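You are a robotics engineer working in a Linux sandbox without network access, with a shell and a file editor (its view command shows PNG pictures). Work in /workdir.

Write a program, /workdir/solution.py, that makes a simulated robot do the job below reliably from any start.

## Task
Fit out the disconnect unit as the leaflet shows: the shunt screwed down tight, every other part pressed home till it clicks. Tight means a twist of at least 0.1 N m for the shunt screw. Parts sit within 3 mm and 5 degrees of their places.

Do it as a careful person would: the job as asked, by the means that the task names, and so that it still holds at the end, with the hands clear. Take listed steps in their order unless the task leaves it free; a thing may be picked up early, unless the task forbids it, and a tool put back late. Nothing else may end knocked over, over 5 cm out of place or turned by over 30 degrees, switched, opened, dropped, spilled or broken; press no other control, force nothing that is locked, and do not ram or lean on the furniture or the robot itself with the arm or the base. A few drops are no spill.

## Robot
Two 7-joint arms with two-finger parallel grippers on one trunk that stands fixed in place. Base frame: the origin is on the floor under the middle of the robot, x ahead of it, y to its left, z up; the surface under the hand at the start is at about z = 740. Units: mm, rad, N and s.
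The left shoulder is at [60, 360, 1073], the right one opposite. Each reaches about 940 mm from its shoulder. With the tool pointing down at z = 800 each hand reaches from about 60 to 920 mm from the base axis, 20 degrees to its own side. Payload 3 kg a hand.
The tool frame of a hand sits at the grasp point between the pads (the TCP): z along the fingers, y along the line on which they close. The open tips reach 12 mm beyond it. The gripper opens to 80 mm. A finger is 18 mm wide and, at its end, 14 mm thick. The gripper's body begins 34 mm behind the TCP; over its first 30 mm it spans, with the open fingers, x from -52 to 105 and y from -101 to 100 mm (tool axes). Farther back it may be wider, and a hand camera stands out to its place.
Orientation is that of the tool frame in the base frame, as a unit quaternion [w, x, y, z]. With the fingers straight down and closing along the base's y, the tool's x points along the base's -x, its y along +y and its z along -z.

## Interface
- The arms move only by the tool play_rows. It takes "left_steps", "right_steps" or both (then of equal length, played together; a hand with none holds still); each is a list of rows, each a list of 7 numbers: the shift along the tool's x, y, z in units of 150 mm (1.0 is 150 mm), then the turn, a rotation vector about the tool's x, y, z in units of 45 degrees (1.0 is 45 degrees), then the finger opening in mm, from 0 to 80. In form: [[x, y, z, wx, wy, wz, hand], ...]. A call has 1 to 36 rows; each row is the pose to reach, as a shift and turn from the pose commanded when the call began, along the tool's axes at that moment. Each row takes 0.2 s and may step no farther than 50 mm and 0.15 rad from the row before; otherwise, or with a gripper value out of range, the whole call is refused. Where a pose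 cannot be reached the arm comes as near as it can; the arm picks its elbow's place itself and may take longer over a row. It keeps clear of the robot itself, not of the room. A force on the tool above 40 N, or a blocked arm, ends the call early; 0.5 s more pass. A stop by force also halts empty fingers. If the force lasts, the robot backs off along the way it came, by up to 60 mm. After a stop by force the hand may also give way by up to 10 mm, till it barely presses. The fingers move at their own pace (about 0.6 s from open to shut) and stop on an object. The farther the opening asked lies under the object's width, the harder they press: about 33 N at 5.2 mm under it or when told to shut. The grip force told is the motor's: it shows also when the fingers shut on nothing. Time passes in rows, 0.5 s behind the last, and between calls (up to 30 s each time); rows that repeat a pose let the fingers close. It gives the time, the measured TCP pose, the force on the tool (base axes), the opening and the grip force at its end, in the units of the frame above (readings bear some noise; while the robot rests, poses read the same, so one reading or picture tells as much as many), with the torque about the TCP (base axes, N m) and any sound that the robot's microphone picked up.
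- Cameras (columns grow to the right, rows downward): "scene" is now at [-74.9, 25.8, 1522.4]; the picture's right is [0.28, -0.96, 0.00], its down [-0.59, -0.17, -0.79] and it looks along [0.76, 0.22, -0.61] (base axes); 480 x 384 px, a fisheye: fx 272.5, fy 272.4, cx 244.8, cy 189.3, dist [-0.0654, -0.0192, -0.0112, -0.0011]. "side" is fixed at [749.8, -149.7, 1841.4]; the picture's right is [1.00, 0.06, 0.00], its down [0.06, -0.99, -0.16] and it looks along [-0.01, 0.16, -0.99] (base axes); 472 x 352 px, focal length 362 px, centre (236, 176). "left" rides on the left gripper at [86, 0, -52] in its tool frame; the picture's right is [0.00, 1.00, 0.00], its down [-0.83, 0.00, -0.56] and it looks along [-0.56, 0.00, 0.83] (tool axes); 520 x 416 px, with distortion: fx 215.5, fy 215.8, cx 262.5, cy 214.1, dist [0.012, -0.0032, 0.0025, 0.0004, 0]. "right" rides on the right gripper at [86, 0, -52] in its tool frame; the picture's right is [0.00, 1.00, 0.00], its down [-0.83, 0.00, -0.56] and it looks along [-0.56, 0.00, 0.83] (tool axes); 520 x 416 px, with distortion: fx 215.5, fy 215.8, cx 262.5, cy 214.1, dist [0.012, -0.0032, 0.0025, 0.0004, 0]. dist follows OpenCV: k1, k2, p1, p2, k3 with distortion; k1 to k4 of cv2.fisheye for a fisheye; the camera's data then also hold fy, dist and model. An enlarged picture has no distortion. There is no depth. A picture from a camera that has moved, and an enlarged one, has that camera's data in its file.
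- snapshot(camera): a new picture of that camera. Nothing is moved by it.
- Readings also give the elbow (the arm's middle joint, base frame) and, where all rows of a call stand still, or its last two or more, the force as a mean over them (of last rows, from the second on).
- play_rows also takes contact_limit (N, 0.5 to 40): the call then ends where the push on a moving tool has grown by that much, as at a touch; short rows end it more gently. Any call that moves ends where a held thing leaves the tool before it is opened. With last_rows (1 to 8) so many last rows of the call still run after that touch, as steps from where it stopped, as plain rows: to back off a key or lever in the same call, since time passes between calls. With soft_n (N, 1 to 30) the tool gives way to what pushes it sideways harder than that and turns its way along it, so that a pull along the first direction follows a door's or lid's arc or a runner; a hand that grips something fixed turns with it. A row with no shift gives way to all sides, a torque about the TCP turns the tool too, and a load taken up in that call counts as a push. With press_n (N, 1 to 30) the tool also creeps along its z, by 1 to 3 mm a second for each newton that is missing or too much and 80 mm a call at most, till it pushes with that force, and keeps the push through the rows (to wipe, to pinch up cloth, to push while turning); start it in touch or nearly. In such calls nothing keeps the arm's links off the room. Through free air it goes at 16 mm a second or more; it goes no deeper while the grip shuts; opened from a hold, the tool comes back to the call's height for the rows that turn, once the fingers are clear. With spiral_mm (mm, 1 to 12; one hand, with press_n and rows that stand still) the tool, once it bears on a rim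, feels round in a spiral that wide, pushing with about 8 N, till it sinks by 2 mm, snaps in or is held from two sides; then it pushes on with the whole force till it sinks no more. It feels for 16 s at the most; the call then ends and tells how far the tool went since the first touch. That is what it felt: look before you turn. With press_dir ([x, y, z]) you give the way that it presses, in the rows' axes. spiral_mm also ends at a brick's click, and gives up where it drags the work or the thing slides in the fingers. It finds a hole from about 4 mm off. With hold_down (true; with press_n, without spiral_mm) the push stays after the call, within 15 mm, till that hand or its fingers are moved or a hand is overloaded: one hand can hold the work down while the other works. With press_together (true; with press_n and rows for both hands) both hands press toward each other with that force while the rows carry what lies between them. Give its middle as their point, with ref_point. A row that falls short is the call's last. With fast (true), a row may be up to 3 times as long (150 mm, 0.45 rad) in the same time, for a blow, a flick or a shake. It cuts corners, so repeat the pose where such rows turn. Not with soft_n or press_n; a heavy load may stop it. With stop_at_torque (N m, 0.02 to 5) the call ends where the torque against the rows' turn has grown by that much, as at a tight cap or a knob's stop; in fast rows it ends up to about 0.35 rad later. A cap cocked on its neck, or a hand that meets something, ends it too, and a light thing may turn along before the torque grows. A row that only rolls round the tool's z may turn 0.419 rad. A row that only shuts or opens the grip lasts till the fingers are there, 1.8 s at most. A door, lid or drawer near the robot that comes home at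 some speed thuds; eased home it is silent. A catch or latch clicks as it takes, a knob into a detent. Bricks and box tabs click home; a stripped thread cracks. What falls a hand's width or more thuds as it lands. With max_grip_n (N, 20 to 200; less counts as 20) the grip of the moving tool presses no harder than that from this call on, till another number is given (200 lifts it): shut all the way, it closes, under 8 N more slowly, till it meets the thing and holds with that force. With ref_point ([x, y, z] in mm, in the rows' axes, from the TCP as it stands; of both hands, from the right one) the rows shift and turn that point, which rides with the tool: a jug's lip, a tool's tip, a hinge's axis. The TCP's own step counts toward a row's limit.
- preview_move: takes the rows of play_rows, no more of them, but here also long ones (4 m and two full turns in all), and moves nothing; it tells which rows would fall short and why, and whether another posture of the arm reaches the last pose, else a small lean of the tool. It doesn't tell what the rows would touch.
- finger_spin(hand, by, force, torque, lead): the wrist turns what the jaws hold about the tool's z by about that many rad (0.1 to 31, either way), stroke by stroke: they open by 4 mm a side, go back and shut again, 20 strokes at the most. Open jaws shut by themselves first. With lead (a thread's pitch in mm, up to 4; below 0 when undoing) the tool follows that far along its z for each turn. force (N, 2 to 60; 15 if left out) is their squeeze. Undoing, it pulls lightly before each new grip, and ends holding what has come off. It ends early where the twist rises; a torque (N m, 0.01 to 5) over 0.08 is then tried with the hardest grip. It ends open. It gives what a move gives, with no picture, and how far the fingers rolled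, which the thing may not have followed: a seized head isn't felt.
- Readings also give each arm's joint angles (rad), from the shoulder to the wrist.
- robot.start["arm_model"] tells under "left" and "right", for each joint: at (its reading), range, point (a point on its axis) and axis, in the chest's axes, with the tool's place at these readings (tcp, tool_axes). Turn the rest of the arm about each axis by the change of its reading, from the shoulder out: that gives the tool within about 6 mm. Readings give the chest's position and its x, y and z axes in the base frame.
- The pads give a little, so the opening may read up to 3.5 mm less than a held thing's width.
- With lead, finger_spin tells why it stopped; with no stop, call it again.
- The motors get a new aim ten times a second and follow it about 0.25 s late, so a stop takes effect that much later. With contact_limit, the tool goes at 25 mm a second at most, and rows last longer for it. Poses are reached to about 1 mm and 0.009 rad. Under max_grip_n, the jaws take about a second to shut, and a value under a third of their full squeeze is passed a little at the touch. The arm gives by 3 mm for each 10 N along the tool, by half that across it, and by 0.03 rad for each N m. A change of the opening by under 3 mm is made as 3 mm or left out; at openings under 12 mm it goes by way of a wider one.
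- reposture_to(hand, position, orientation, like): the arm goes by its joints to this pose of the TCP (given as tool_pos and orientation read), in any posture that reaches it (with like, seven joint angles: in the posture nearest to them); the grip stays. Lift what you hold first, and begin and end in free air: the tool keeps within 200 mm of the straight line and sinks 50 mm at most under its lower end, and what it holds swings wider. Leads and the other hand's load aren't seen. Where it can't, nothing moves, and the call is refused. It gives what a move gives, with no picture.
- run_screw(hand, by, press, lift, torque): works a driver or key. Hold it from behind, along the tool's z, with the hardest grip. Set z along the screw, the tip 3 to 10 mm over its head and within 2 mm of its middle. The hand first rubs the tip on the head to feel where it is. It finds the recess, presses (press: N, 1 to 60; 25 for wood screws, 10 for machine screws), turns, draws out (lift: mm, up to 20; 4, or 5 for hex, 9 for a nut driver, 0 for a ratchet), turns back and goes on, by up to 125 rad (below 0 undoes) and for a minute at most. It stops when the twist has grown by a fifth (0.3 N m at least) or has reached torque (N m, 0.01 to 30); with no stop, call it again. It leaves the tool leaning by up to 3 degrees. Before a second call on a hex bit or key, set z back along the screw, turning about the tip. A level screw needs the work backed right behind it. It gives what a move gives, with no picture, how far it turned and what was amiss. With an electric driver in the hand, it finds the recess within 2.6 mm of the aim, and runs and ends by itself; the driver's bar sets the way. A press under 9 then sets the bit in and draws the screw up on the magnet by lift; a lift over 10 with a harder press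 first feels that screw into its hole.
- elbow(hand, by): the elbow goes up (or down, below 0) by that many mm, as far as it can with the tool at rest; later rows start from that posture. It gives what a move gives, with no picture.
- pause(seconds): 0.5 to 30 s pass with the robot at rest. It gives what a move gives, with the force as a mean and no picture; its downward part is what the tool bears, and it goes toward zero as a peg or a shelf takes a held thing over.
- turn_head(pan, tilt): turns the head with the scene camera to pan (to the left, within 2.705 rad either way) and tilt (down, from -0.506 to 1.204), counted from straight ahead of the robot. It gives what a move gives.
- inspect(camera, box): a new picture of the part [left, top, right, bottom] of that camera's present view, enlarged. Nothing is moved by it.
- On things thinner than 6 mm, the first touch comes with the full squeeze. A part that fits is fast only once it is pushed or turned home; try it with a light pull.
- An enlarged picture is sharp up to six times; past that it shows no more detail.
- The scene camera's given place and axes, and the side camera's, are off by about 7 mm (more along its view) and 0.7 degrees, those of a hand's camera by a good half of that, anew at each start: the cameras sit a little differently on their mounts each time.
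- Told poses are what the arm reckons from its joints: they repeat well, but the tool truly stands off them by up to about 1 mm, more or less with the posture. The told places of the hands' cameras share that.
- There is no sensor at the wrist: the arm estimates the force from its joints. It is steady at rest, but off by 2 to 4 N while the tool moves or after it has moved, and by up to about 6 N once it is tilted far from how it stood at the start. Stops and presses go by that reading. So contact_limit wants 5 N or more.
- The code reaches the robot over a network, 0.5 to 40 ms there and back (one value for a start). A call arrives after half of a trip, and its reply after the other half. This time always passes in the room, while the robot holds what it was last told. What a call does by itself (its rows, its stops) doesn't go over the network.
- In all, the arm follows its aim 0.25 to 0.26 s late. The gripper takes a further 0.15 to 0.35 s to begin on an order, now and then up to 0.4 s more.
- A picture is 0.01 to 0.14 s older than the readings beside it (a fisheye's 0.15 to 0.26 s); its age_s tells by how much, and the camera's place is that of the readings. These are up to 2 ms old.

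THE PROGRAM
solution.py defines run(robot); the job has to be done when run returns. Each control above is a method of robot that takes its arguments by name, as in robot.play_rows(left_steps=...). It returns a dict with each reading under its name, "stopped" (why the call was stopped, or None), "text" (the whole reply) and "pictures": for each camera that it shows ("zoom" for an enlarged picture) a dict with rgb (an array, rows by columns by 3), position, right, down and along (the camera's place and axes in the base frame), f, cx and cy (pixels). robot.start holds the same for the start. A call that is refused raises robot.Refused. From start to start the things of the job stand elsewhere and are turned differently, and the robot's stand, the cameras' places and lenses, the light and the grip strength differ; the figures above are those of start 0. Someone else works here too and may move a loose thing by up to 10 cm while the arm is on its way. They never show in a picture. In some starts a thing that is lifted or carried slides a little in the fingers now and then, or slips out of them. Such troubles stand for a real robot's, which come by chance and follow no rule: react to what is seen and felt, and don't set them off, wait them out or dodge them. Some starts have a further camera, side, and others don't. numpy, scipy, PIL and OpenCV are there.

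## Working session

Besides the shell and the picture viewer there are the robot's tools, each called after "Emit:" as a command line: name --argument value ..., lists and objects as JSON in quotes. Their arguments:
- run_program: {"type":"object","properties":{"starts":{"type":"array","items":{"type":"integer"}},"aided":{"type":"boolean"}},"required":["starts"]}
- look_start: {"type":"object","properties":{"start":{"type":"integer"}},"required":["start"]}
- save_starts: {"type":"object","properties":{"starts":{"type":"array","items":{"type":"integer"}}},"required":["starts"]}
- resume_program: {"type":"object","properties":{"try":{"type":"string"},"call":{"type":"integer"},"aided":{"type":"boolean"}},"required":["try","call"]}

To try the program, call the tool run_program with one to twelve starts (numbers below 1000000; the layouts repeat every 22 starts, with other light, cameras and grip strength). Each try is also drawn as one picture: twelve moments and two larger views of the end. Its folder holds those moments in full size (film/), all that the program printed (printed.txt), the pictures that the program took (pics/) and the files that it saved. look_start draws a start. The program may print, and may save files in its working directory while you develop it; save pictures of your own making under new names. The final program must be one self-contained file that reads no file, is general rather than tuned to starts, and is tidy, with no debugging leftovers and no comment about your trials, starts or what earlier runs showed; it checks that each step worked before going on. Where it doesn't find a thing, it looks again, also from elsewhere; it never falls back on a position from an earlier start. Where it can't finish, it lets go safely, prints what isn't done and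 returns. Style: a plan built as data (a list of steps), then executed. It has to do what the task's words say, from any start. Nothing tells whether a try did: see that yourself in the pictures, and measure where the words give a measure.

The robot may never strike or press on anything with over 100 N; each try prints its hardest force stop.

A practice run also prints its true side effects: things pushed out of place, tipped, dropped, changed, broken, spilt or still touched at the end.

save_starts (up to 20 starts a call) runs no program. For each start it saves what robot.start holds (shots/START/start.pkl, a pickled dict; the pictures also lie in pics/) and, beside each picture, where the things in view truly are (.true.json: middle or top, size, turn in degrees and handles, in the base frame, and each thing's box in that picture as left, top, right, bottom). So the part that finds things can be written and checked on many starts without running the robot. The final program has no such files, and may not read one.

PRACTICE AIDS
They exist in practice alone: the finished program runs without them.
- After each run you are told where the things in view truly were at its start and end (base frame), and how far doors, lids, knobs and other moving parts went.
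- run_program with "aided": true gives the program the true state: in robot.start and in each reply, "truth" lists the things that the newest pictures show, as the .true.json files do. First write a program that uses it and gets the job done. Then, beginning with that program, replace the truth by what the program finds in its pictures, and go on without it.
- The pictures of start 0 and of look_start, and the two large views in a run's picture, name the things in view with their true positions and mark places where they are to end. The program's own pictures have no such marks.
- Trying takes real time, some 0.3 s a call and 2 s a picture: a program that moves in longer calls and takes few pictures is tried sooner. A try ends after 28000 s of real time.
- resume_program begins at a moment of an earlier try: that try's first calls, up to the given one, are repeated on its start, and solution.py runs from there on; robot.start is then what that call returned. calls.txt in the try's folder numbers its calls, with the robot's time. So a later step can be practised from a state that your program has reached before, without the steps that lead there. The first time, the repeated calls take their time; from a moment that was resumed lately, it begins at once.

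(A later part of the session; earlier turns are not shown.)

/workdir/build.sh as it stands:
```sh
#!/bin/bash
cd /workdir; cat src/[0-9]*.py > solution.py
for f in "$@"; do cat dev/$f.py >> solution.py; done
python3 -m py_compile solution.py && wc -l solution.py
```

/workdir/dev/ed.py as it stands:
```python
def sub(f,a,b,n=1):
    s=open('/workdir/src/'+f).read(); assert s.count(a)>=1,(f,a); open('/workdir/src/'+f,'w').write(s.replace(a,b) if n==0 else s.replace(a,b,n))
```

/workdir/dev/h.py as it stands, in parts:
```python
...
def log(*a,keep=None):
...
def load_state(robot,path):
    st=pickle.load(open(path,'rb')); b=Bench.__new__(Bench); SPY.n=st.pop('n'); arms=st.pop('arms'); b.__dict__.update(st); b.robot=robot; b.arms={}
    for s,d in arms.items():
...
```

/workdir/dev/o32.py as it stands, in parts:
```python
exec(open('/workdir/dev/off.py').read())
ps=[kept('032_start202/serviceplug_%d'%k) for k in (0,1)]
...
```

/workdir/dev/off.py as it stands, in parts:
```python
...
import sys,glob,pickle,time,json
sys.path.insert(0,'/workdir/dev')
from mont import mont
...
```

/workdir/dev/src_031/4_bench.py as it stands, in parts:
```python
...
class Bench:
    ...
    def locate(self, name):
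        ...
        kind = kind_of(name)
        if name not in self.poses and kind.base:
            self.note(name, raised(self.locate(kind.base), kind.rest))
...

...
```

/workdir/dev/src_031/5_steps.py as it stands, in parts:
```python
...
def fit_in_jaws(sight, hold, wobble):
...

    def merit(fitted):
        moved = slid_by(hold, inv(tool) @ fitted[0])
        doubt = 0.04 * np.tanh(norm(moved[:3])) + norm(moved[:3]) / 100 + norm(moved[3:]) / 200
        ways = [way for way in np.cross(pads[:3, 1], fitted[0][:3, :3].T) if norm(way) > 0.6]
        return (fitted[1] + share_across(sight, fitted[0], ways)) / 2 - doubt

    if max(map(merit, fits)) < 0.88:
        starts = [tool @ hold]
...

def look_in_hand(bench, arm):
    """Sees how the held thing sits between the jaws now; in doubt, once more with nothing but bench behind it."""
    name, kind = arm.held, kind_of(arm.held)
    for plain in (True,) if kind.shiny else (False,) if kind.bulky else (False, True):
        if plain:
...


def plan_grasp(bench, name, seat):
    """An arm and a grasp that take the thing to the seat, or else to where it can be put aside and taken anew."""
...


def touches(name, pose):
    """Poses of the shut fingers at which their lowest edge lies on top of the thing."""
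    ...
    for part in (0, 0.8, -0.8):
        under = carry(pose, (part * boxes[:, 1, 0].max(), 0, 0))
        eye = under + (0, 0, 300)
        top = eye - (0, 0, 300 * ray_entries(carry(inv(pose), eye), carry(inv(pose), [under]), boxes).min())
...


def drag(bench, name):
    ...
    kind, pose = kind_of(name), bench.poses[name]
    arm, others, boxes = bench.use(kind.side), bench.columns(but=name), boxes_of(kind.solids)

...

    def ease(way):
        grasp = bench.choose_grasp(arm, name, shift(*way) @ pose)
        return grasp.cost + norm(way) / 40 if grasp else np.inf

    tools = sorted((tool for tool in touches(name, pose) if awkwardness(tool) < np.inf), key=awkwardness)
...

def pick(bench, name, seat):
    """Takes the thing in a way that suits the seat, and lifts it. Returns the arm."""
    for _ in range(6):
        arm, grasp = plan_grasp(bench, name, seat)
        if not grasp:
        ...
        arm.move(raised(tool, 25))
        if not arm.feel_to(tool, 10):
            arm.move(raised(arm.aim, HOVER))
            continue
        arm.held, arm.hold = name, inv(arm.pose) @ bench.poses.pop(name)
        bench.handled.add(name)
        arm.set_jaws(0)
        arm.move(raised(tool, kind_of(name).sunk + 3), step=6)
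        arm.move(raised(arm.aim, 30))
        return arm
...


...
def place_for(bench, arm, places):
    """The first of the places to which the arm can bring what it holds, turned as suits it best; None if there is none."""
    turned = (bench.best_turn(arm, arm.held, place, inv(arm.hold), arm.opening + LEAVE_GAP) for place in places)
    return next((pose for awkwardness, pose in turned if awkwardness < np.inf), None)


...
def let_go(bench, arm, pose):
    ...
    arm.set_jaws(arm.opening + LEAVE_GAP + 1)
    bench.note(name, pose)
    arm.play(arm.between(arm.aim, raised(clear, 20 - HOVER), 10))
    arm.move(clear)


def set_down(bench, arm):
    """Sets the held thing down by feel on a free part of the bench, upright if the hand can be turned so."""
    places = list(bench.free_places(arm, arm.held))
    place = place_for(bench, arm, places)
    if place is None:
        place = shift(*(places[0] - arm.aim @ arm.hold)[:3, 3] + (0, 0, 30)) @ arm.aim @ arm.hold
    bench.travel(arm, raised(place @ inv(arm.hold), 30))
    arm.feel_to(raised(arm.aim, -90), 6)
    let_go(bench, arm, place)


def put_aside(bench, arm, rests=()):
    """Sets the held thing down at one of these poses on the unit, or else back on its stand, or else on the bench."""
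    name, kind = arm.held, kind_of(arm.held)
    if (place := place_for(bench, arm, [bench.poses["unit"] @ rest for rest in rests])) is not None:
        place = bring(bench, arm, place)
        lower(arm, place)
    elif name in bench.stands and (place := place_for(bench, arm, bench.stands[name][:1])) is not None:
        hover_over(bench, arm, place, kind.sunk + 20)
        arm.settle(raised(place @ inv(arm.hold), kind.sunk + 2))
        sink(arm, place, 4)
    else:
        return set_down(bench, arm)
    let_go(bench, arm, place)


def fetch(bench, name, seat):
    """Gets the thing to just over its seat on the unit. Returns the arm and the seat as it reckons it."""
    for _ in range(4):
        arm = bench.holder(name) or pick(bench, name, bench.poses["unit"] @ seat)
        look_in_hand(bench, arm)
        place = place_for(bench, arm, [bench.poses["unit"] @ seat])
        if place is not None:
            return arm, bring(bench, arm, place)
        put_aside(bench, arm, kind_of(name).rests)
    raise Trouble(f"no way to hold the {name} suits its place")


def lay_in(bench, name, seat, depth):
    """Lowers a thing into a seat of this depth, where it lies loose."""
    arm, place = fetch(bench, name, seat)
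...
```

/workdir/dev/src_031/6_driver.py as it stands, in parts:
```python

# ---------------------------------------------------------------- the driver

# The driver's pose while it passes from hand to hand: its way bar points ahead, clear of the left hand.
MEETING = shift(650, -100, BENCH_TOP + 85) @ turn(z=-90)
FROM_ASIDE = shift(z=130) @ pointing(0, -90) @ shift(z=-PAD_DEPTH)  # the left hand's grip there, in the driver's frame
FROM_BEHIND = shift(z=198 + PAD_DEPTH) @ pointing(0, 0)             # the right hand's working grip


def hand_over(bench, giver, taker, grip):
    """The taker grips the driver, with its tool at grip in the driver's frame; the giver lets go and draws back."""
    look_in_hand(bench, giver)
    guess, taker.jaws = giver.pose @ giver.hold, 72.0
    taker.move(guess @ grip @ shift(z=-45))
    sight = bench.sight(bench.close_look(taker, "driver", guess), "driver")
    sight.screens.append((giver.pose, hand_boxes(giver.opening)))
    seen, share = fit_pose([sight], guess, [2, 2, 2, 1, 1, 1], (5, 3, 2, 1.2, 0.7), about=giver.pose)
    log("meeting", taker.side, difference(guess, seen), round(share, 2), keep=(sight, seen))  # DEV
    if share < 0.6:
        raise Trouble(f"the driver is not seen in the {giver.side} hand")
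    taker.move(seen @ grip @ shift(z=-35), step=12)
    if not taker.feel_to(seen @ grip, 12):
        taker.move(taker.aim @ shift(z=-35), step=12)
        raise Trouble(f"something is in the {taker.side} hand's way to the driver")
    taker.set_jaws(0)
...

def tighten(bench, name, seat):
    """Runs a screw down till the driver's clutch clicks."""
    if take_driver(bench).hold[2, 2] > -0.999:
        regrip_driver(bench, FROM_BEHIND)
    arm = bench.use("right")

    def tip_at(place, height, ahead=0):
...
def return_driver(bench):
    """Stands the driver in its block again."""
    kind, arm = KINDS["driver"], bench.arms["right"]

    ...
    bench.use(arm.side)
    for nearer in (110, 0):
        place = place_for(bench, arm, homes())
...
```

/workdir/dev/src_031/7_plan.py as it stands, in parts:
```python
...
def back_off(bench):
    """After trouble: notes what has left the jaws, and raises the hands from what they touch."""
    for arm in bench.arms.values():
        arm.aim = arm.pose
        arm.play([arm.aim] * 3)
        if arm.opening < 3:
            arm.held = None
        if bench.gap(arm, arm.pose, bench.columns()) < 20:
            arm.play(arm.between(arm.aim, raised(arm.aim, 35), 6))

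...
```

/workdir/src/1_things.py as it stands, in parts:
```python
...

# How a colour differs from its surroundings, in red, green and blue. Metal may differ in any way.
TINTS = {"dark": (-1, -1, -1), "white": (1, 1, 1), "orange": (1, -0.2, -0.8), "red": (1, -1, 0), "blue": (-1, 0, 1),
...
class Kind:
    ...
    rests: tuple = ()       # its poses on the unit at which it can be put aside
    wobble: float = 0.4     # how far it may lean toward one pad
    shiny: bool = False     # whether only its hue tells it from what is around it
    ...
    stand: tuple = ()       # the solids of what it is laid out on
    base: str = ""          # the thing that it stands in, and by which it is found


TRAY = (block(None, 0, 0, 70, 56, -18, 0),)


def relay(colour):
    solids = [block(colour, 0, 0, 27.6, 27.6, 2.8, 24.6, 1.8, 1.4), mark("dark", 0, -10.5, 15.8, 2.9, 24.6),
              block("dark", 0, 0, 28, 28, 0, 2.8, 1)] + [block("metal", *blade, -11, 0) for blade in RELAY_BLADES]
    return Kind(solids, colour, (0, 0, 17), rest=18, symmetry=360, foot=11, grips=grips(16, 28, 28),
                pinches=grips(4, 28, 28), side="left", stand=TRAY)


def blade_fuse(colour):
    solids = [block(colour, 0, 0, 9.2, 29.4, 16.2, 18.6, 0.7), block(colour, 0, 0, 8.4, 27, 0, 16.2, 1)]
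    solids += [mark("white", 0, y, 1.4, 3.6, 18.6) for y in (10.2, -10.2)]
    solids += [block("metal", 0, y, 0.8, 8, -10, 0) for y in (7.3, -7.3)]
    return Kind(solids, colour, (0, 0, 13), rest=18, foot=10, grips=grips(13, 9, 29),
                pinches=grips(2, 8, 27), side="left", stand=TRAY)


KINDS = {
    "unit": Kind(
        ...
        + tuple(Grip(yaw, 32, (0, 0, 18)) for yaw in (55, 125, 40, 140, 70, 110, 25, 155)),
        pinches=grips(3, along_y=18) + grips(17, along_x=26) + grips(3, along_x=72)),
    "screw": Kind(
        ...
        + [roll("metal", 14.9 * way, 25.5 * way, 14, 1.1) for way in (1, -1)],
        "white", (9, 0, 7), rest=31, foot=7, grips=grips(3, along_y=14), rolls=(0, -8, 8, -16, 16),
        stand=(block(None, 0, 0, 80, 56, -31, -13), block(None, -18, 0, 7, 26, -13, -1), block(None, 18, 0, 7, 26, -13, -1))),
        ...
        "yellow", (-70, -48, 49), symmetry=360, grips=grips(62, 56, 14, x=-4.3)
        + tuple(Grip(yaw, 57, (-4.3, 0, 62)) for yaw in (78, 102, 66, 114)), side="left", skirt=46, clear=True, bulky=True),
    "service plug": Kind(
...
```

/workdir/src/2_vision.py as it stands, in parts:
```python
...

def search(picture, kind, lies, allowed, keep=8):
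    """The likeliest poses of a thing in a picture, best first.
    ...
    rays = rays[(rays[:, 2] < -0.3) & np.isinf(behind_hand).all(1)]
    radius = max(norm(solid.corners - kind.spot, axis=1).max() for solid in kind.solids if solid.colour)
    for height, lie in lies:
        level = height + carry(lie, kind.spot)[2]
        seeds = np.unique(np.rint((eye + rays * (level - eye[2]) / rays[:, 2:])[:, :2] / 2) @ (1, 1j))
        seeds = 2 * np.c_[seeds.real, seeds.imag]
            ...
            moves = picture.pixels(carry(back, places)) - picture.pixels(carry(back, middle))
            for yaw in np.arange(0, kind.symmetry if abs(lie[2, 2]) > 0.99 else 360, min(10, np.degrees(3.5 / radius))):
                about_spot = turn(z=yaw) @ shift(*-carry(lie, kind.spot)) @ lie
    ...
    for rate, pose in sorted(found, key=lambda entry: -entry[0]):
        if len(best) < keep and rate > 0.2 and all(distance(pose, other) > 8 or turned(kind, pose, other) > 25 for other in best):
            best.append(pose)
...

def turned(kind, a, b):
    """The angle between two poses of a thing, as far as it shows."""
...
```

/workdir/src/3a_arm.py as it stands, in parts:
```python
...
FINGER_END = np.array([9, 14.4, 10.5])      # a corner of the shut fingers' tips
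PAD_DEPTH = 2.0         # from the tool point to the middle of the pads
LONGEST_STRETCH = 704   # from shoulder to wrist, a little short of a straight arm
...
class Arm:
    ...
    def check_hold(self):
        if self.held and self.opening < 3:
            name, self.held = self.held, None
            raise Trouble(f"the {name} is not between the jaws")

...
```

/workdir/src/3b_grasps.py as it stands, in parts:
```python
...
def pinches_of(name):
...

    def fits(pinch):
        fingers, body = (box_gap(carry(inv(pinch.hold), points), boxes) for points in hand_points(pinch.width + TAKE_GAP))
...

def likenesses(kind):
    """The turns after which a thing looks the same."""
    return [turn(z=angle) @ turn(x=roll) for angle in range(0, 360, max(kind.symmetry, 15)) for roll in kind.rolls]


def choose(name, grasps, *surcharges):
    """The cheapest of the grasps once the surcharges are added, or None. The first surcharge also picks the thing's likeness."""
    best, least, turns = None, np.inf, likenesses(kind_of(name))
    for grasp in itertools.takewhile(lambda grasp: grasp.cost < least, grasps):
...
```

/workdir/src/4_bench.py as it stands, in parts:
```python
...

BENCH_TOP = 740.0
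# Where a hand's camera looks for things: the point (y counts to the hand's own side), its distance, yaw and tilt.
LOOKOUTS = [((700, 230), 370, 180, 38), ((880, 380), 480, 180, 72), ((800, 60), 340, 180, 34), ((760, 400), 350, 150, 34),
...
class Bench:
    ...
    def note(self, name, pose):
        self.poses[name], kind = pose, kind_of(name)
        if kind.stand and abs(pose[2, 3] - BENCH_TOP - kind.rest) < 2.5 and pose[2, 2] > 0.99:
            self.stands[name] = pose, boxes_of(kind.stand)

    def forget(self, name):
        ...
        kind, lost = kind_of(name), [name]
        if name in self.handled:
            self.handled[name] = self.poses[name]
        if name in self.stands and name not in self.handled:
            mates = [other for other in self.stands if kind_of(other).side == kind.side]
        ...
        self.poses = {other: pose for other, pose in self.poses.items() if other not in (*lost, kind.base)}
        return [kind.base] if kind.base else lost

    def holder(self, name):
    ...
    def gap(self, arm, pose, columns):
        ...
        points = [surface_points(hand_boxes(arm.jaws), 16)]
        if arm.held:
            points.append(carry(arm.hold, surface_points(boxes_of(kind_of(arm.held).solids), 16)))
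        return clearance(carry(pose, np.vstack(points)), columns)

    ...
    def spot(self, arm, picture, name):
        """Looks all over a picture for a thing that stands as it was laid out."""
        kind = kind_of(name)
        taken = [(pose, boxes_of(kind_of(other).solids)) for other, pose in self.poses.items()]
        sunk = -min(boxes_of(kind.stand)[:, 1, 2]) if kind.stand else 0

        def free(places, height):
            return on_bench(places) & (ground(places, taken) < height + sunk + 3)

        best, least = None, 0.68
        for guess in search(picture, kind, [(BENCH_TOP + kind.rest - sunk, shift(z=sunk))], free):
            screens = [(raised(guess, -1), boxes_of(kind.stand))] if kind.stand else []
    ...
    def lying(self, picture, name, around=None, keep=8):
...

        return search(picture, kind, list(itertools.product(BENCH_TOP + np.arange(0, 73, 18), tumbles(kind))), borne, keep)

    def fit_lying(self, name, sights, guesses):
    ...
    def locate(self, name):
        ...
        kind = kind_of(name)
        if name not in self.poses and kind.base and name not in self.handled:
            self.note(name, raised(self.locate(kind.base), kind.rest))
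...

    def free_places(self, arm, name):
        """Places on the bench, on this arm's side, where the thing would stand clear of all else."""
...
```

```bash
cd /workdir && cat > /tmp/e3.py <<'EOF'
import sys; sys.path.insert(0,'/workdir/dev')
from ed import sub
f='2_vision.py'
sub(f,'''    radius = max(norm(solid.corners - kind.spot, axis=1).max() for solid in kind.solids if solid.colour)
    for height, lie in lies:
        level = height + carry(lie, kind.spot)[2]
''','''    corners = np.vstack([solid.corners for solid in kind.solids if solid.colour])
    for height, lie in lies:
        level, span = height + carry(lie, kind.spot)[2], norm(np.ptp(carry(lie, corners)[:, :2], axis=0))
''')
sub(f,'min(10, np.degrees(3.5 / radius))','min(10, np.degrees(7 / span))')
s=open('/workdir/src/'+f).read()
a=s.index('def turned(')
s=s[:a].rstrip()+'\n\n'
s=s.replace('''def search(picture''','''def search(picture''').replace("turned(kind, pose, other) > 25","kind.angle(pose, other) > 25")
open('/workdir/src/'+f,'w').write(s)
f='1_things.py'
sub(f,'''    base: str = ""          # the thing that it stands in, and by which it is found
''','''    base: str = ""          # the thing that it stands in, and by which it is found

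    def likenesses(self):
        """The turns after which it looks the same."""
        return [turn(z=angle) @ turn(x=roll) for angle in range(0, 360, max(self.symmetry, 15)) for roll in self.rolls]

    def angle(self, a, b):
        """The angle between two of its poses, as far as it shows."""
        return min(norm(difference(a, b @ alike)[3:]) for alike in self.likenesses())

    def laid_out(self):
        """The height of the surface on which it is laid out, and its pose on that."""
        above = -boxes_of(self.stand)[:, 1, 2].min() if self.stand else 0
        return BENCH_TOP + self.rest - above, shift(z=above)

    def tumbles(self):
        """Its poses on a surface at height zero: on each face, edge and corner that it may come to rest on."""
        corners = np.vstack([solid.corners for solid in self.solids])
        attitudes = [turn(x=tip) @ turn(z=spin) for tip in (range(0, 181, 45) if self.pinches else (0,))
                     for spin in (range(0, self.symmetry, 45) if tip % 180 else (0,))]
        return [raised(attitude, -carry(attitude, corners)[:, 2].min()) for attitude in attitudes]
''')
sub(f,'''# How a colour differs from''','''BENCH_TOP = 740.0
# How a colour differs from''')
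f='3b_grasps.py'
sub(f,'''def likenesses(kind):
    """The turns after which a thing looks the same."""
    return [turn(z=angle) @ turn(x=roll) for angle in range(0, 360, max(kind.symmetry, 15)) for roll in kind.rolls]


''','')
sub(f,'likenesses(kind_of(name))','kind_of(name).likenesses()')
f='3a_arm.py'
sub(f,'''        if self.held and self.opening < 3:
            name, self.held = self.held, None
            raise Trouble(f"the {name} is not between the jaws")''','''        if self.held and self.opening < SHUT:
            raise Trouble(f"the {self.held} is not between the jaws")''')
sub(f,'''PAD_DEPTH = 2.0 ''','''SHUT = 1.0              # jaws that are less open than this are empty
PAD_DEPTH = 2.0 ''')
f='4_bench.py'
sub(f,'BENCH_TOP = 740.0\n','')
sub(f,'''        if name in self.handled:
            self.handled[name] = self.poses[name]
''','')
sub(f,'''        return [kind.base] if kind.base else lost
''','''        return [kind.base] + [name] * (name in self.handled) if kind.base else lost
''')
sub(f,'''        self.poses[name], kind = pose, kind_of(name)
''','''        self.poses[name], kind = pose, kind_of(name)
        if name in self.handled:
            self.handled[name] = self.handled[name] if kind.base and upright(pose) else pose
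''') if 0 else None
sub(f,'''        sunk = -min(boxes_of(kind.stand)[:, 1, 2]) if kind.stand else 0

        def free(places, height):
            return on_bench(places) & (ground(places, taken) < height + sunk + 3)
''','''
        def free(places, _):
            return on_bench(places) & (ground(places, taken) < BENCH_TOP + kind.rest + 3)
''')
sub(f,'[(BENCH_TOP + kind.rest - sunk, shift(z=sunk))]','[kind.laid_out()]')
sub(f,'''        return search(picture, kind, list(itertools.product(BENCH_TOP + np.arange(0, 73, 18), tumbles(kind))), borne, keep)
''','''        lies = [kind.laid_out(), *itertools.product(BENCH_TOP + np.arange(0, 73, 18), kind.tumbles())]
        return search(picture, kind, lies, borne, keep)
''')
sub(f,'''        kind = kind_of(name)
        fits = [fit_pose(sights, guess, TUMBLED, (6, 4, 3, 2, 1.2, 0.8, 0.5), about=shift(*carry(guess, kind.spot)))
                for guess in guesses]
        return max(fits, key=lambda fitted: fitted[1], default=(None, 0.0))
''','''
        def merit(fitted):
            return (fitted[1] - 0.4) * sum(len(outline(sight, inv(sight.picture.camera) @ fitted[0]).points) for sight in sights)

        return max((fit_pose(sights, guess, TUMBLED, (6, 4, 3, 2, 1.2, 0.8, 0.5), about=shift(*carry(guess, kind_of(name).spot)))
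                    for guess in guesses), key=merit)
''')
sub(f,'''        if name not in self.poses and kind.base and name not in self.handled:''','''        if name not in self.poses and kind.base:''')

f='5_steps.py'
s=open('/workdir/src/'+f).read()
a=s.index('def plan_grasp('); b=s.index('def touches(')
s=s[:a]+'''def plan_grasp(bench, name, wanted, seat=None):
    """An arm and a grasp that take the thing to the seat, or else to where it can be put aside, or else to the other hand."""
    pose, kind = bench.locate(name), kind_of(name)
    arms = sorted(bench.arms.values(), key=lambda arm: arm.side != kind.side)
    goals = [] if seat is None else [seat, *(bench.poses["unit"] @ rest for rest in kind.rests)]
    plans = [(arm, grasps_of, [bench.leaving(arm, name, goal)]) for goal in goals for arm in arms]
    if name in bench.fallen:
        plans += [(arm, pinches_of, [passing(bench, name, arm, wanted)]) for arm in arms]
    plans += [(arm, ways, []) for ways in (grasps_of, pinches_of)[:1 + (name in bench.fallen)] for arm in arms]
    for arm, ways, sequel in plans:
        if grasp := choose(name, ways(name), bench.taking(arm, name, pose), *sequel):
            return arm, grasp
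    return None, None


'''+s[b:]
s=s.replace('''        grasp = bench.choose_grasp(arm, name, shift(*way) @ pose)
        return grasp.cost + norm(way) / 40 if grasp else np.inf
''','''        ways = grasps_of(name) if upright(pose) else pinches_of(name)
        return cost_of(choose(name, ways, bench.taking(arm, name, shift(*way) @ pose))) + norm(way) / 40
''')
s=s.replace('''        under = carry(pose, (part * boxes[:, 1, 0].max(), 0, 0))
''','''        under = carry(pose, (part * boxes[:, 1, 0].max(), 0, kind_of(name).spot[2]))
''')
s=s.replace('''    arm, others, boxes = bench.use(kind.side), bench''','''    arm, others, boxes = bench.use("left" if pose[1, 3] > 0 else "right"), bench''')
s=s.replace('''def pick(bench, name, seat):
    """Takes the thing in a way that suits the seat, and lifts it. Returns the arm."""
    for _ in range(6):
        arm, grasp = plan_grasp(bench, name, seat)''','''def pick(bench, name, wanted, seat=None):
    """Takes the thing in a way that suits the seat, or that leads on to a wanted grasp, and lifts it. Returns the arm."""
    for _ in range(6):
        arm, grasp = plan_grasp(bench, name, wanted, seat)''')
s=s.replace('''        if not arm.feel_to(tool, 10):
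            arm.move(raised(arm.aim, HOVER))
            continue
        arm.held, arm.hold = name, inv(arm.pose) @ bench.poses.pop(name)
        bench.handled.add(name)
''','''        if not arm.feel_to(tool, 10):
            if distance(arm.pose, tool) > 2:
                arm.move(raised(arm.aim, HOVER))
                continue
            arm.play([raised(arm.aim, 1)])
        bench.handled[name] = bench.poses.pop(name)
        arm.held, arm.hold = name, inv(arm.pose) @ bench.handled[name]
''')
s=s.replace('''    turned = (bench.best_turn(arm, arm.held, place, inv(arm.hold), arm.opening + LEAVE_GAP) for place in places)
    return next((pose for awkwardness, pose in turned if awkwardness < np.inf), None)
''','''    for place in places:
        if twin := choose(arm.held, [Grasp(arm.hold, arm.opening, 0)], bench.taking(arm, arm.held, place, LEAVE_GAP)):
            return place @ inv(twin.hold) @ arm.hold
    return None
''')
s=s.replace('''    bench.note(name, pose)
    arm.play(arm.between''','''    bench.note(name, pose)
    bench.handled[name] = pose
    arm.play(arm.between''')
a=s.index('def set_down('); b=s.index('def lay_in(')
s=s[:a]+'''def set_down(bench, arm):
    """Sets the held thing down by feel on a free part of the bench, upright if the hand can be turned so."""
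    name, places = arm.held, list(bench.free_places(arm, arm.held))
    place = place_for(bench, arm, places)
    if place is None:
        place = shift(*places[0][:3, 3] + (0, 0, 30)) @ pointing(180, 20) @ arm.hold
    bench.travel(arm, raised(place @ inv(arm.hold), 30))
    arm.feel_to(raised(arm.aim, -90), 6)
    let_go(bench, arm, place)
    if not upright(place) or not kind_of(name).steady:
        bench.forget(name)


def put_aside(bench, arm, rests=()):
    """Sets the held thing down at one of these poses on the unit, or on its stand, or on the bench. Returns whether it can."""
    name, kind = arm.held, kind_of(arm.held)
    if (place := place_for(bench, arm, [bench.poses["unit"] @ rest for rest in rests])) is not None:
        place = bring(bench, arm, place)
        lower(arm, place)
        let_go(bench, arm, place)
    elif name in bench.stands and (place := place_for(bench, arm, bench.stands[name][:1])) is not None:
        hover_over(bench, arm, place, kind.sunk + 20)
        arm.settle(raised(place @ inv(arm.hold), kind.sunk + 2))
        sink(arm, place, 4)
        let_go(bench, arm, place)
    elif kind.steady and place_for(bench, arm, bench.free_places(arm, name)) is not None:
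        set_down(bench, arm)
    return not arm.held


def fetch(bench, name, seat):
    """Gets the thing to just over its seat on the unit. Returns the arm and the seat as it reckons it."""
    seat = bench.poses["unit"] @ seat
    wanted = functools.cache(lambda arm: bench.suited(arm, name, [seat], grasps_of(name)[::3]))
    for _ in range(5):
        arm = bench.holder(name) or pick(bench, name, wanted, seat)
        look_in_hand(bench, arm)
        place = place_for(bench, arm, [seat])
        if place is not None:
            return arm, bring(bench, arm, place)
        if not put_aside(bench, arm, kind_of(name).rests):
            pass_on(bench, arm, wanted)
    raise Trouble(f"no way to hold the {name} suits its place")


'''+s[b:]
open('/workdir/src/'+f,'w').write(s)
sub('4_bench.py','''    def free_places(''','''    def suited(self, arm, name, places, grasps):
        """Those of the grasps by which the arm can leave the thing at one of the places, the best first."""
        ways = [self.leaving(arm, name, place) for place in places]
        return by_cost(grasp._replace(cost=grasp.cost + min(way(grasp) + rank for rank, way in enumerate(ways))) for grasp in grasps)

    def free_places(''')
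f='1_things.py'
sub(f,'''    wobble: float = 0.4 ''','''    steady: bool = False    # whether it stands on the bare bench
    wobble: float = 0.4 ''')
sub(f,'''grips(3, along_x=72)),''','''grips(3, along_x=72), steady=True),''')
sub(f,'''rolls=(0, -8, 8, -16, 16),''','''rolls=(0, -8, 8, -16, 16), steady=True,''')
sub(f,'''skirt=46, clear=True, bulky=True),''','''skirt=46, steady=True, clear=True, bulky=True),''')

open('/workdir/src/5b_passing.py','w').write('''
# ---------------------------------------------------------------- from hand to hand

MEETING = np.array([660, -30, BENCH_TOP + 140])     # the lowest point at which the hands meet
STAND_OFF = 110.0                                   # how far back along its fingers a hand waits for the other


def strain(arm, tool):
    """How awkward a pose of the hand in free air is for the arm: best with the fingers ahead, down and toward the other side."""
    fingers, steep = tool[:3, 2], abs(tool[2, 1])
    if fingers[2] > 0.6 or steep > 0.8 or arm.slack(tool) < 10:
        return np.inf
    return norm(fingers - (0.4, -0.7 * arm.sign, -0.6)) ** 2 + steep + (wrap(heading(tool) + 70 * arm.sign) / 120) ** 4


def meetings(arms, holds):
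    """Poses of a thing at which both arms can hold it so, each with its cost; the best first. It is best kept upright."""
    tools = [inv(hold) for hold in holds]
    leans = [(abs(angle) / 20, turn(*tool[:3, 1] * angle)) for tool in tools for angle in range(-80, 81, 20)]
    rated = []
    for (cost, lean), yaw in itertools.product(leans, range(0, 360, 15)):
        pose = shift(*MEETING) @ turn(z=yaw) @ lean @ shift(*-(tools[0] + tools[1])[:3, 3] / 2)
        rated.append((cost + sum(strain(arm, pose @ tool) for arm, tool in zip(arms, tools)), pose))
    return sorted((pair for pair in rated if pair[0] < np.inf), key=lambda pair: pair[0])


def beside(bench, giver, held):
    """A surcharge on grasps: how awkward it is for the other hand to take over so what the giver holds by this grasp."""

    def surcharge(grasp):
        cost = crowding(held, grasp)
        ways = meetings((giver, bench.other(giver)), (held.hold, grasp.hold)) if cost < np.inf else []
        return cost + ways[0][0] if ways else np.inf

    return surcharge


def passing(bench, name, giver, wanted):
    """A surcharge on the giver's grasps: how awkward it is to pass the thing on into one of the other hand's wanted grasps."""
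    return lambda held: cost_of(choose(name, wanted(bench.other(giver))[:40], beside(bench, giver, held)))


def hand_over(bench, giver, taker, grasp):
    """The taker, which stands by, grips what the giver holds; the giver lets go and draws back."""
    name, guess = giver.held, giver.pose @ giver.hold
    taker.move(guess @ inv(grasp.hold) @ shift(z=-45))
    sight = bench.sight(bench.close_look(taker, name, guess), name)
    seen, share = fit_pose([sight], guess, [2, 2, 2, 1, 2, 1], (4, 3, 2, 1.2, 0.7, 0.5), about=giver.pose)
    log("meeting", taker.side, name, difference(guess, seen), round(share, 2), keep=(sight, seen))  # DEV
    if share < 0.5:
        raise Trouble(f"the {name} is not seen in the {giver.side} hand")
    tool = seen @ inv(grasp.hold)
    taker.move(tool @ shift(z=-35), step=12)
    if not taker.feel_to(tool, 10) and distance(taker.pose, tool) > 2:
        raise Trouble(f"something is in the {taker.side} hand's way to the {name}")
    taker.set_jaws(0)
    if taker.opening < SHUT:
        raise Trouble(f"the {taker.side} hand has missed the {name}")
    taker.held, taker.hold, giver.held = name, squared(inv(taker.pose) @ seen), None
    giver.set_jaws(giver.opening + TAKE_GAP)
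    giver.play(giver.between(giver.aim, giver.aim @ shift(z=-STAND_OFF), 12))


def pass_on(bench, giver, wanted):
    """Passes the held thing to the other hand: into one of its wanted grasps, or so that the giver can take it back in one."""
    name, taker = giver.held, bench.other(bench.use(giver.side))
    here = beside(bench, giver, Grasp(giver.hold, giver.opening + 2, 0))
    grasp = choose(name, wanted(taker), here) or choose(name, pinches_of(name), here, passing(bench, name, taker, wanted))
    log("pass", name, giver.side, six(inv(giver.hold)), grasp and (six(inv(grasp.hold)), grasp.width, grasp.cost))  # DEV
    for _, lowest in meetings((giver, taker), (giver.hold, grasp.hold))[:12] if grasp else ():
        taker.jaws, columns = min(grasp.width + TAKE_GAP, 80.0), bench.columns()
        pose = next(pose for pose in (raised(lowest, 20 * step) for step in itertools.count())
                    if min(bench.gap(giver, pose @ inv(giver.hold), columns), bench.gap(taker, pose @ inv(grasp.hold), columns)) > 35)
        if giver.reaches(bench.route(giver, pose @ inv(giver.hold))):
            bench.travel(giver, pose @ inv(giver.hold))
            look_in_hand(bench, giver, stay=True)
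            tool = giver.pose @ giver.hold @ inv(grasp.hold)
            if taker.reaches(bench.route(taker, tool @ shift(z=-STAND_OFF)) + [tool]):
                bench.travel(taker, tool @ shift(z=-STAND_OFF))
                hand_over(bench, giver, taker, grasp)
                return bench.park(giver)
    raise Trouble(f"the {name} can't be passed to the {taker.side} hand")

''')
import os; os.rename('/workdir/src/5_steps.py','/workdir/src/5a_steps.py')
f='5a_steps.py'
sub(f,'''def look_in_hand(bench, arm):''','''def look_in_hand(bench, arm, stay=False):''')
sub(f,'''(True,) if kind.shiny else (False,) if kind.bulky else (False, True):''','''(False,) if stay or kind.bulky else (True,) if kind.shiny else (False, True):''')

f='6_driver.py'
s=open('/workdir/src/'+f).read()
b=s.index('def tighten(')
s='''
# ---------------------------------------------------------------- the driver

FROM_BEHIND = [Grasp(hold_at(Grip(90, 42, (0, 0, 198)), flip, 0), 42, 0) for flip in (0, 180)]


def take_driver(bench, grasps, suits):
    """Gets the driver into the right hand, passing it to and fro into one of the grasps till the hold suits. Returns the arm."""
    right = bench.arms["right"]

    def wanted(arm):
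        return grasps() if arm is right else []

    for _ in range(5):
        arm = bench.holder("driver") or pick(bench, "driver", wanted)
        look_in_hand(bench, arm)
        if arm is right and suits(arm):
            return bench.use("right")
        pass_on(bench, arm, wanted)
    raise Trouble("the driver is not held as it has to be")


'''+s[b:]
s=s.replace('''    if take_driver(bench).hold[2, 2] > -0.999:
        regrip_driver(bench, FROM_BEHIND)
    arm = bench.use("right")
''','''    arm = take_driver(bench, lambda: FROM_BEHIND, lambda arm: arm.hold[2, 2] < -0.999)
''')
a=s.index('    kind, arm = KINDS["driver"]'); b=s.index('    for nearer in')
s=s[:a]+'''    kind = KINDS["driver"]

    def homes():
        return [raised(bench.locate("block"), kind.rest) @ turn(z=angle) for angle in (0, 14, -14, 28, -28)]

    @functools.cache
    def grasps():
        return bench.suited(bench.arms["right"], "driver", homes(), [grasp for grasp in grasps_of("driver") if grasp.width < 50])

    arm = take_driver(bench, grasps, lambda arm: place_for(bench, arm, homes()) is not None)
'''+s[b:]
open('/workdir/src/'+f,'w').write(s)
f='7_plan.py'
sub(f,'''    """After trouble: notes what has left the jaws, and raises the hands from what they touch."""
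    for arm in bench.arms.values():
        arm.aim = arm.pose
        arm.play([arm.aim] * 3)
        if arm.opening < 3:
            arm.held = None
        if bench.gap(arm, arm.pose, bench.columns()) < 20:
''','''    """After trouble: notes what has left the jaws, and takes the hands back from each other and from what they touch."""
    for arm in bench.arms.values():
        arm.aim = arm.pose
        arm.play([arm.aim] * 3)
        if arm.held and arm.opening < SHUT:
            bench.handled[arm.held], arm.held = arm.pose @ arm.hold, None
        if not arm.held and distance(arm.pose, bench.other(arm).pose) < STAND_OFF:
            arm.play(arm.between(arm.aim, arm.aim @ shift(z=-STAND_OFF), 12))
        elif bench.gap(arm, arm.pose, bench.columns()) < 20:
''')
sub(f,'''        if arm.held:
            put_aside(bench, bench.use(arm.side))
''','''        if arm.held and not put_aside(bench, bench.use(arm.side)):
            set_down(bench, arm)
''')
EOF
python3 /tmp/e3.py
python3 - <<'EOF'
import re
for f in ('/workdir/dev/h.py','/workdir/dev/off.py'):
    s=open(f).read()
    s=s.replace("b.__dict__.update(st);","b.__dict__.update(st); b.handled=b.handled if isinstance(b.handled,dict) else {n:b.poses.get(n,np.eye(4)) for n in b.handled}; b.__dict__.setdefault('fallen',set());")
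    open(f,'w').write(s)
EOF
cat > dev/o33.py <<'EOF'
exec(open('/workdir/dev/off.py').read())
b=state('031_start202/state_4'); L,R=b.arms['left'],b.arms['right']
for n in KINDS:
    t=time.time(); print(n,len(grasps_of(n)),len(pinches_of(n)),len(KINDS[n].tumbles()),round(time.time()-t,1))
t=time.time()
wanted=lambda arm: FROM_BEHIND if arm is R else []
arm,g=plan_grasp(b,'driver',wanted); print(arm.side,six(inv(g.hold)),g.cost,time.time()-t)
def show(giver,held,wanted,name):
    t=time.time(); taker=b.other(giver); here=beside(b,giver,held)
    g=choose(name,wanted(taker),here) or choose(name,pinches_of(name),here,passing(b,name,taker,wanted))
    c,M=meetings((giver,taker),(held.hold,g.hold))[0]
    print(giver.side,'->',six(inv(g.hold)),round(g.cost,2),'M',six(M),'giver',six(M@inv(held.hold))[3:],'taker',six(M@inv(g.hold))[3:],round(time.time()-t,1)); return g
g=show(R,g,wanted,'driver'); g=show(L,g,wanted,'driver')
homes=[raised(b.poses['block'],6)@turn(z=a) for a in (0,14,-14,28,-28)]
t=time.time(); W=b.suited(R,'driver',homes,[x for x in grasps_of('driver') if x.width<50]); print(len(W),time.time()-t)
wanted=lambda arm: W if arm is R else []
g=show(R,g,wanted,'driver'); g=show(L,g,wanted,'driver')
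EOF
python3 dev/o33.py
```

```text
unit 0 0 1 0.0
shunt 1530 294 14 0.3
screw 153 144 5 0.1
cartridge fuse 153 0 1 0.0
resistor 306 288 14 0.1
white relay 612 576 26 0.4
orange relay 612 576 26 0.4
blue fuse 306 288 14 0.2
red fuse 306 288 14 0.2
cover 1836 0 1 0.1
service plug 306 176 14 0.1
driver 1530 358 26 0.9
block 0 0 1 0.0
right [   0.      0.81  204.83    0.   -156.     90.  ] 3.3454186041075555 0.06715703010559082
right -> [ -1.97   0.   129.65   0.    80.    -0.  ] 3.89 M [659.86 -31.06 712.76   0.     0.   -75.  ] giver [  -0. -156.   15.] taker [ -0.  80. -75.] 1.2
left -> [ -0.  -0. 200.   0. 180.  90.] 1.45 M [660.49 -30.85 715.17   0.     0.   -60.  ] giver [  0.  80. -60.] taker [  0. 180.  30.] 0.1
120 2.1559247970581055
right -> [  1.97  -0.   129.65   0.    80.   180.  ] 7.02 M [659.75 -30.95 715.17   0.     0.    75.  ] giver [  0. 180. 165.] taker [  -0.   80. -105.] 12.0
left -> [  0.     0.81 204.83   0.   156.   -90.  ] 4.39 M [660.98 -30.41 712.76   0.     0.   135.  ] giver [  0.  80. -45.] taker [ -0. 156.  45.] 0.3
```

```bash
cd /workdir && cat > /tmp/e4.py <<'EOF'
import sys; sys.path.insert(0,'/workdir/dev')
from ed import sub
s=open('/workdir/src/3b_grasps.py').read()
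a=s.index('    def fits(pinch):'); b=s.index('def choose(')
s=s[:a]+'''    def rated(grip, flip, tilt, back):
        hold = hold_at(grip, flip, tilt, back=back)
        fingers, body = (box_gap(carry(inv(hold), points), boxes) for points in hand_points(grip.width + TAKE_GAP))
        cost = abs(abs(tilt) - 90) / 20 + back / 2 + max(0, 16 - body) / 4
        return Grasp(hold, grip.width, cost if fingers > 1 and body > 6 else np.inf)

    return by_cost(itertools.starmap(rated, itertools.product(kind.pinches, flips(kind), range(-180, 180, 10), (0, 2, 4, 6))))


'''+s[b:]
open('/workdir/src/3b_grasps.py','w').write(s)
EOF
python3 /tmp/e4.py; python3 dev/o33.py | tail -6
cat > dev/o34.py <<'EOF'
exec(open('/workdir/dev/off.py').read())
seen={}
for f in sorted(glob.glob('/workdir/runs/0[23]*/state_4.pkl')): seen[int(f.split('start')[1].split('/')[0])%22]=f
for k in sorted(seen):
    b=state(seen[k][14:-4]); R=b.arms['right']; blk=b.poses['block']; out=[]
    for a in (0,12,-12,24,-24,28,-28):
        out.append(cost_of(choose('driver',[x for x in grasps_of('driver') if x.width<50],b.taking(R,'driver',raised(blk,6)@turn(z=a),4))))
    print(k,six(blk)[[0,1,5]],np.round(out,1))
EOF
python3 dev/o34.py
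```

```text
right [   0.      0.81  204.83    0.   -156.     90.  ] 3.3454186041075555 0.06504607200622559
right -> [ -1.97   0.   129.65   0.    80.    -0.  ] 4.8 M [659.86 -31.06 712.76   0.     0.   -75.  ] giver [  -0. -156.   15.] taker [ -0.  80. -75.] 1.4
left -> [ -0.  -0. 200.   0. 180.  90.] 1.45 M [660.49 -30.85 715.17   0.     0.   -60.  ] giver [  0.  80. -60.] taker [  0. 180.  30.] 0.1
120 2.1234383583068848
right -> [  1.97  -0.   129.65   0.    80.   180.  ] 7.93 M [659.75 -30.95 715.17   0.     0.    75.  ] giver [  0. 180. 165.] taker [  -0.   80. -105.] 12.5
left -> [  0.     0.81 204.83   0.   156.   -90.  ] 4.39 M [660.98 -30.41 712.76   0.     0.   135.  ] giver [  0.  80. -45.] taker [ -0. 156.  45.] 0.3Traceback (most recent call last):
  File "/workdir/dev/o34.py", line 5, in <module>
    b=state(seen[k][14:-4]); R=b.arms['right']; blk=b.poses['block']; out=[]
  File "<string>", line 31, in state
AttributeError: 'Bench' object has no attribute 'handled'
```

```bash
cd /workdir && sed -i "s/b.handled=b.handled if isinstance(b.handled,dict)/b.__dict__.setdefault('handled',{}); b.handled=b.handled if isinstance(b.handled,dict)/" dev/off.py && python3 dev/o34.py
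```

```text
0 [ 858.54 -427.3    82.99] [1.1 1.1 1.1 1.3 1.4 1.4 1.4]
1 [ 944.02 -364.41  126.11] [7.4 9.4 6.7 inf 6.  inf 5.8]
2 [ 851.98 -425.31   96.32] [1.1 1.1 1.1 1.1 1.  1.1 1. ]
3 [ 859.26 -424.5   126.14] [1.4 1.8 1.4 2.9 1.2 3.4 1.2]
4 [ 911.93 -331.4    89.  ] [3.3 3.4 3.6 3.8 3.8 3.8 4.2]
5 [ 962.41 -358.46   89.62] [7.4 7.4 7.4 7.8 7.8 8.2 8.2]
6 [ 940.14 -354.65   85.55] [5.4 5.5 5.8 6.  6.7 6.3 6.9]
7 [ 872.86 -376.86   83.11] [1.4 1.4 1.6 1.7 1.7 1.8 1.7]
8 [ 848.16 -374.91   74.61] [0.7 0.7 0.7 0.7 1.  0.7 1. ]
9 [ 859.6  -398.57   69.12] [1.  1.1 1.4 1.1 1.4 1.1 1.5]
10 [ 945.42 -364.04   59.38] [ 7.2  6.4  8.2  6.  16.3  5.9  inf]
11 [ 915.06 -373.74   78.47] [3.8 3.6 3.8 3.8 4.5 3.8 5. ]
12 [ 852.3  -415.16   65.83] [1.  1.1 1.  1.1 1.2 1.1 1.3]
13 [ 880.4  -414.89  119.99] [2.2 2.9 2.1 4.2 1.7 5.  1.7]
14 [ 975.58 -372.79  126.04] [13.1  inf  9.9  inf  8.8  inf  8.7]
15 [ 871.66 -432.07   90.38] [1.7 1.8 1.7 1.8 1.7 1.8 1.7]
16 [ 869.04 -404.42   69.8 ] [1.4 1.4 1.7 1.4 1.7 1.4 2. ]
19 [ 858.87 -361.56   85.  ] [1.1 1.1 1.  1.1 1.2 1.1 1.3]
20 [ 867.78 -427.39   91.54] [1.4 1.5 1.4 1.8 1.4 1.8 1.4]
21 [ 847.34 -393.71   90.69] [0.7 0.7 0.7 0.8 0.7 0.8 0.7]
```

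```bash
cd /workdir && sed -i 's/for angle in (0, 14, -14, 28, -28)/for angle in (0, 12, -12, 24, -24)/' src/6_driver.py && ./build.sh draw h snap && python3 -m pyflakes solution.py 2>/dev/null | head
```

```text
1756 solution.py
```

Emit:
run_program --starts '[202]'

```text
start 202: the program ran to its end; ended at 676 s after 422 calls; force stops 0; side effects: none; picture: runs/034_start202/film.png
truly, at the start (base frame, mm): copper shunt middle [887.0, -227.0, 750.0], turned -101.0 degrees; shunt screw middle [767.0, -332.0, 762.0], turned -86.0 degrees; shunt screw middle [769.0, -362.0, 762.0], turned -86.0 degrees; cartridge fuse middle [763.0, -270.0, 771.0], turned -86.0 degrees; precharge resistor middle [688.0, 152.0, 761.0], turned -94.0 degrees; precharge relay middle [701.0, 337.0, 765.0], turned -94.0 degrees; heater relay middle [698.0, 287.0, 765.0], turned -94.0 degrees; large blade fuse middle [694.0, 240.0, 763.0], turned -94.0 degrees; large blade fuse middle [692.0, 206.0, 763.0], turned -94.0 degrees; clear cover middle [851.0, 300.0, 776.0], turned -88.0 degrees; service plug middle [772.0, -408.0, 771.0], turned -86.0 degrees; relay holder middle [694.0, 240.0, 749.0], turned -94.0 degrees
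truly, at the end (base frame, mm): copper shunt middle [733.0, -55.0, 797.0], turned -90.0 degrees; shunt screw middle [733.0, -81.0, 791.0], turned 156.0 degrees; shunt screw middle [733.0, -29.0, 791.0], turned 157.0 degrees; cartridge fuse middle [770.0, -60.0, 793.0], turned -90.0 degrees; precharge resistor middle [807.0, -75.0, 790.0], turned -90.0 degrees; precharge relay middle [800.0, 38.0, 796.0], turned -90.0 degrees; heater relay middle [800.0, -8.0, 796.0], turned -90.0 degrees; large blade fuse middle [742.0, 42.0, 793.0], turned -90.0 degrees; large blade fuse middle [742.0, 12.0, 793.0], turned -90.0 degrees; clear cover middle [770.0, -50.0, 806.0], turned -90.0 degrees; service plug middle [769.0, -134.0, 826.0], turned -90.0 degrees
truly, parts that move: way bar (green end pushed in: it drives in; red: o slides from -5 (shut) to 5 (open) mm: 5 at the start, 5 to 5 on the way, 5 at the end; electric cross screwdriver shaft turns from 0 (shut) to 360 (open) degrees: -0 at the start, -3823.8 to -0 on the way, -3823.8 at the end
The unit is fitted out.
```

```bash
cd /workdir && dev/rs.sh 034; grep -E "^(pass|meeting|preview|screwed|==.*driver)" runs/034_start202/trace.txt | sed -E 's/ +/ /g; s/\[ /[/g' | cut -c1-170; grep -E "^in hand" runs/034_start202/trace.txt | awk '{printf "%s:%s ", $3,$(NF-1)}'; echo; grep -E "^in hand" runs/031_start202/trace.txt | awk '{printf "%s:%s ", $3,$(NF-1)}'; echo;  grep -E "^measured" runs/034_start202/trace.txt | awk '{printf "%s:%s ", $2,$(NF-1)}'
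```

```text
start202 shunt(4.0,1.3,0|1.0 k002) shunt(4.0,1.3,0|1.0 k003)
pass driver right [0.09 -1.28 204.81 0.08 -156.03 -89.92] (array([1.97, -0. , 129.65, 0. , 80. , 180. ]), 42, np.float64(4.800878912603894))
preview right [660.86 -30.74 997.58 0.08 -156.03 15.08] every row is in reach
preview left [659.77 -28.88 922.48 -0.01 80.12 -74.95] every row is in reach
meeting left driver [0.64 0.65 0.54 0.26 0.05 -0.18] 0.98 k017
pass driver left [2.54 0. 129.04 0.07 79.8 179.99] (array([0., 0., 200., 0., 180., -90.]), 42, np.float64(1.4595098577704313))
preview left [659.36 -28.9 904.52 0.07 79.8 -60.01] every row is in reach
preview right [660.47 -30.64 976. -0. -179.53 30.13] every row is in reach
meeting right driver [-1.06 0.63 -0.9 -0.05 -0.15 0.19] 0.97 k020
screwed the twist has grown [1.03 -0.22 -2.42]
screwed the twist has grown [0.67 -0.65 -2.5 ]
== put the driver back
pass driver right [-0.02 0.17 199.97 -0. -179.72 -90.58] (array([-1.97, 0. , 129.65, 0. , 80. , -0. ]), 42, np.float64(7.920886947504043))
preview right [659.83 -30.97 1015.16 -0. -179.72 164.42] every row is in reach
preview left [661.01 -28.6 944.94 -0.08 79.58 -104.89] every row is in reach
meeting left driver [-0.84 -1.43 -0.22 -0.47 -0. -0.54] 1.0 k029
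pass driver left [-2.45 -0. 129.04 -0.03 80.12 0.01] (array([-0. , -0.81, 204.83, -0. , 156. , 90. ]), 42, np.float64(4.383094587570268))
preview left [659.42 -28.85 922.11 -0.03 80.12 -44.99] every row is in reach
preview right [660.75 -30.34 997.38 0.06 155.99 44.93] every row is in reach
meeting right driver [0.57 -0.55 -0.59 0.01 -0.09 0.01] 0.96 k032
shunt:1.0 shunt:1.0 shunt:0.98 screw:1.0 screw:1.0 screw:1.0 screw:1.0 driver:0.95 driver:0.96 driver:1.0 driver:1.0 driver:0.92 driver:0.98 driver:0.98 driver:0.98 driver:0.98 driver:0.98 driver:0.97 driver:1.0 driver:0.98 driver:1.0 driver:1.0 resistor:0.88 resistor:0.98 cartridge:1.0 cartridge:0.99 cartridge:0.98 white:0.83 white:0.9 orange:0.99 orange:0.99 blue:0.85 blue:0.84 red:0.98 red:0.99 cover:0.83 cover:0.89 service:0.87 service:0.91 
shunt:1.0 shunt:1.0 shunt:0.99 screw:1.0 screw:1.0 screw:1.0 screw:1.0 driver:0.94 driver:0.95 driver:1.0 driver:0.96 driver:0.97 driver:0.96 driver:0.97 driver:0.97 driver:0.95 driver:1.0 driver:0.96 driver:0.94 driver:0.86 resistor:0.87 resistor:0.99 cartridge:0.99 cartridge:0.95 white:0.88 white:0.84 white:0.94 orange:0.99 orange:1.0 blue:0.91 blue:0.85 red:0.99 red:0.99 cover:0.85 cover:0.81 service:0.96 service:0.9 
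shunt:0.94 screw:0.92 screw:0.94 driver:0.96 block:1.0 resistor:0.98 resistor:0.97 cartridge:0.97 white:1.0 orange:1.0 blue:0.96 blue:0.98 red:0.98 cover:0.85 cover:0.82 service:0.96 
```

```bash
cd /workdir && cat > dev/t8.py <<'EOF'

DROPS=set(open('/workdir/dev/drops.txt').read().strip().split(','))
RNG=None; DONE=set()
_look=look_in_hand
SEATS={s.arguments[0]:s.arguments[1] for s in PLAN if s.action in (lay_in,press_home)}
def look_in_hand(bench,arm,stay=False):
    name=arm.held
    if name in DROPS and name not in DONE:
        DONE.add(name); k=kind_of(name)
        goal=(bench.poses['unit']@SEATS[name])[:3,3] if name in SEATS else np.array([660,-100,800.])
        here=(arm.pose@arm.hold)[:3,3]; f=RNG.uniform(0.05,1.0); way=(goal-here)*f; way[2]=0
        yaw=RNG.uniform(-40,40)
        tool=shift(*way)@arm.aim
        t2=shift(*tool[:3,3])@turn(z=yaw)@shift(*-tool[:3,3])@tool
        if arm.slack(t2)>0: tool=t2
        while bench.gap(arm,tool,bench.columns())<22: tool=raised(tool,5)
        tool=raised(tool,RNG.uniform(0,25))
        u=way/norm(way); bench.travel(arm,shift(*-u*min(40,norm(way)))@tool)
        arm.jaws=min(80,arm.opening+12); arm.play(arm.between(arm.aim,shift(*u*10)@tool,RNG.uniform(8,22)))
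        arm.play([arm.aim]*3); arm.move(raised(arm.aim,15)); arm.set_jaws(0)
        log('DROPPED',name,six(arm.pose@arm.hold))
        raise Trouble('dropped for practice')
    return _look(bench,arm,stay)
def run(robot):
    global RNG
    RNG=np.random.default_rng(int(robot.start['pictures']['scene']['rgb'].astype(int).sum())+int(open('/workdir/dev/seed.txt').read()))
    robot=spy(robot,False); bench=Bench(robot); failed=[]
    for number,step in enumerate(PLAN):
        t=time.time()
        if not (attempt(bench,step) or attempt(bench,step) or attempt(bench,step)):
            failed.append(step.task); attempt(bench,PUT_BACK)
        log('TOOK',round(time.time()-t)); save_state(bench,str(number))
    print('FAILED',failed); carry_out(bench,WITHDRAW)
EOF
echo "shunt,screw 2,resistor,cartridge fuse,white relay,orange relay,blue fuse,red fuse,cover,service plug" > dev/drops.txt; echo 0 > dev/seed.txt; ./build.sh draw h snap t8
cat > dev/ds.sh <<'EOF'
#!/bin/bash
# ds.sh RUN [PATTERN]: drop summary
grep -E "^(${2:-DROPPED|fallen|pass |meeting|TROUBLE|TOOK [0-9]{3}|drag})" /workdir/runs/$1/trace.txt | grep -v "dropped for practice" | sed -E 's/array\(//g; s/np.float64//; s/([0-9]\.[0-9]{2})[0-9]+/\1/g; s/ +/ /g; s/\[ /[/g; s/ at \[.*\]//; s/; the commanded.*one//' | python3 -c "
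import sys,re
last=''
for l in sys.stdin:
    l=re.sub(r'(\[[^\]]*\])',lambda m:re.sub(r'-?\d+\.\d*',lambda n:('%.1f' if l.startswith('meeting') else '%.0f')%float(n.group()),m.group()).replace(' ,','').replace(',',''),l.strip())
    if l.startswith('fallen') and l[:-4]==last[:-4]: continue
    last=l; print(l[:150])
"
EOF
chmod +x dev/ds.sh
```

```text
1789 solution.py
```

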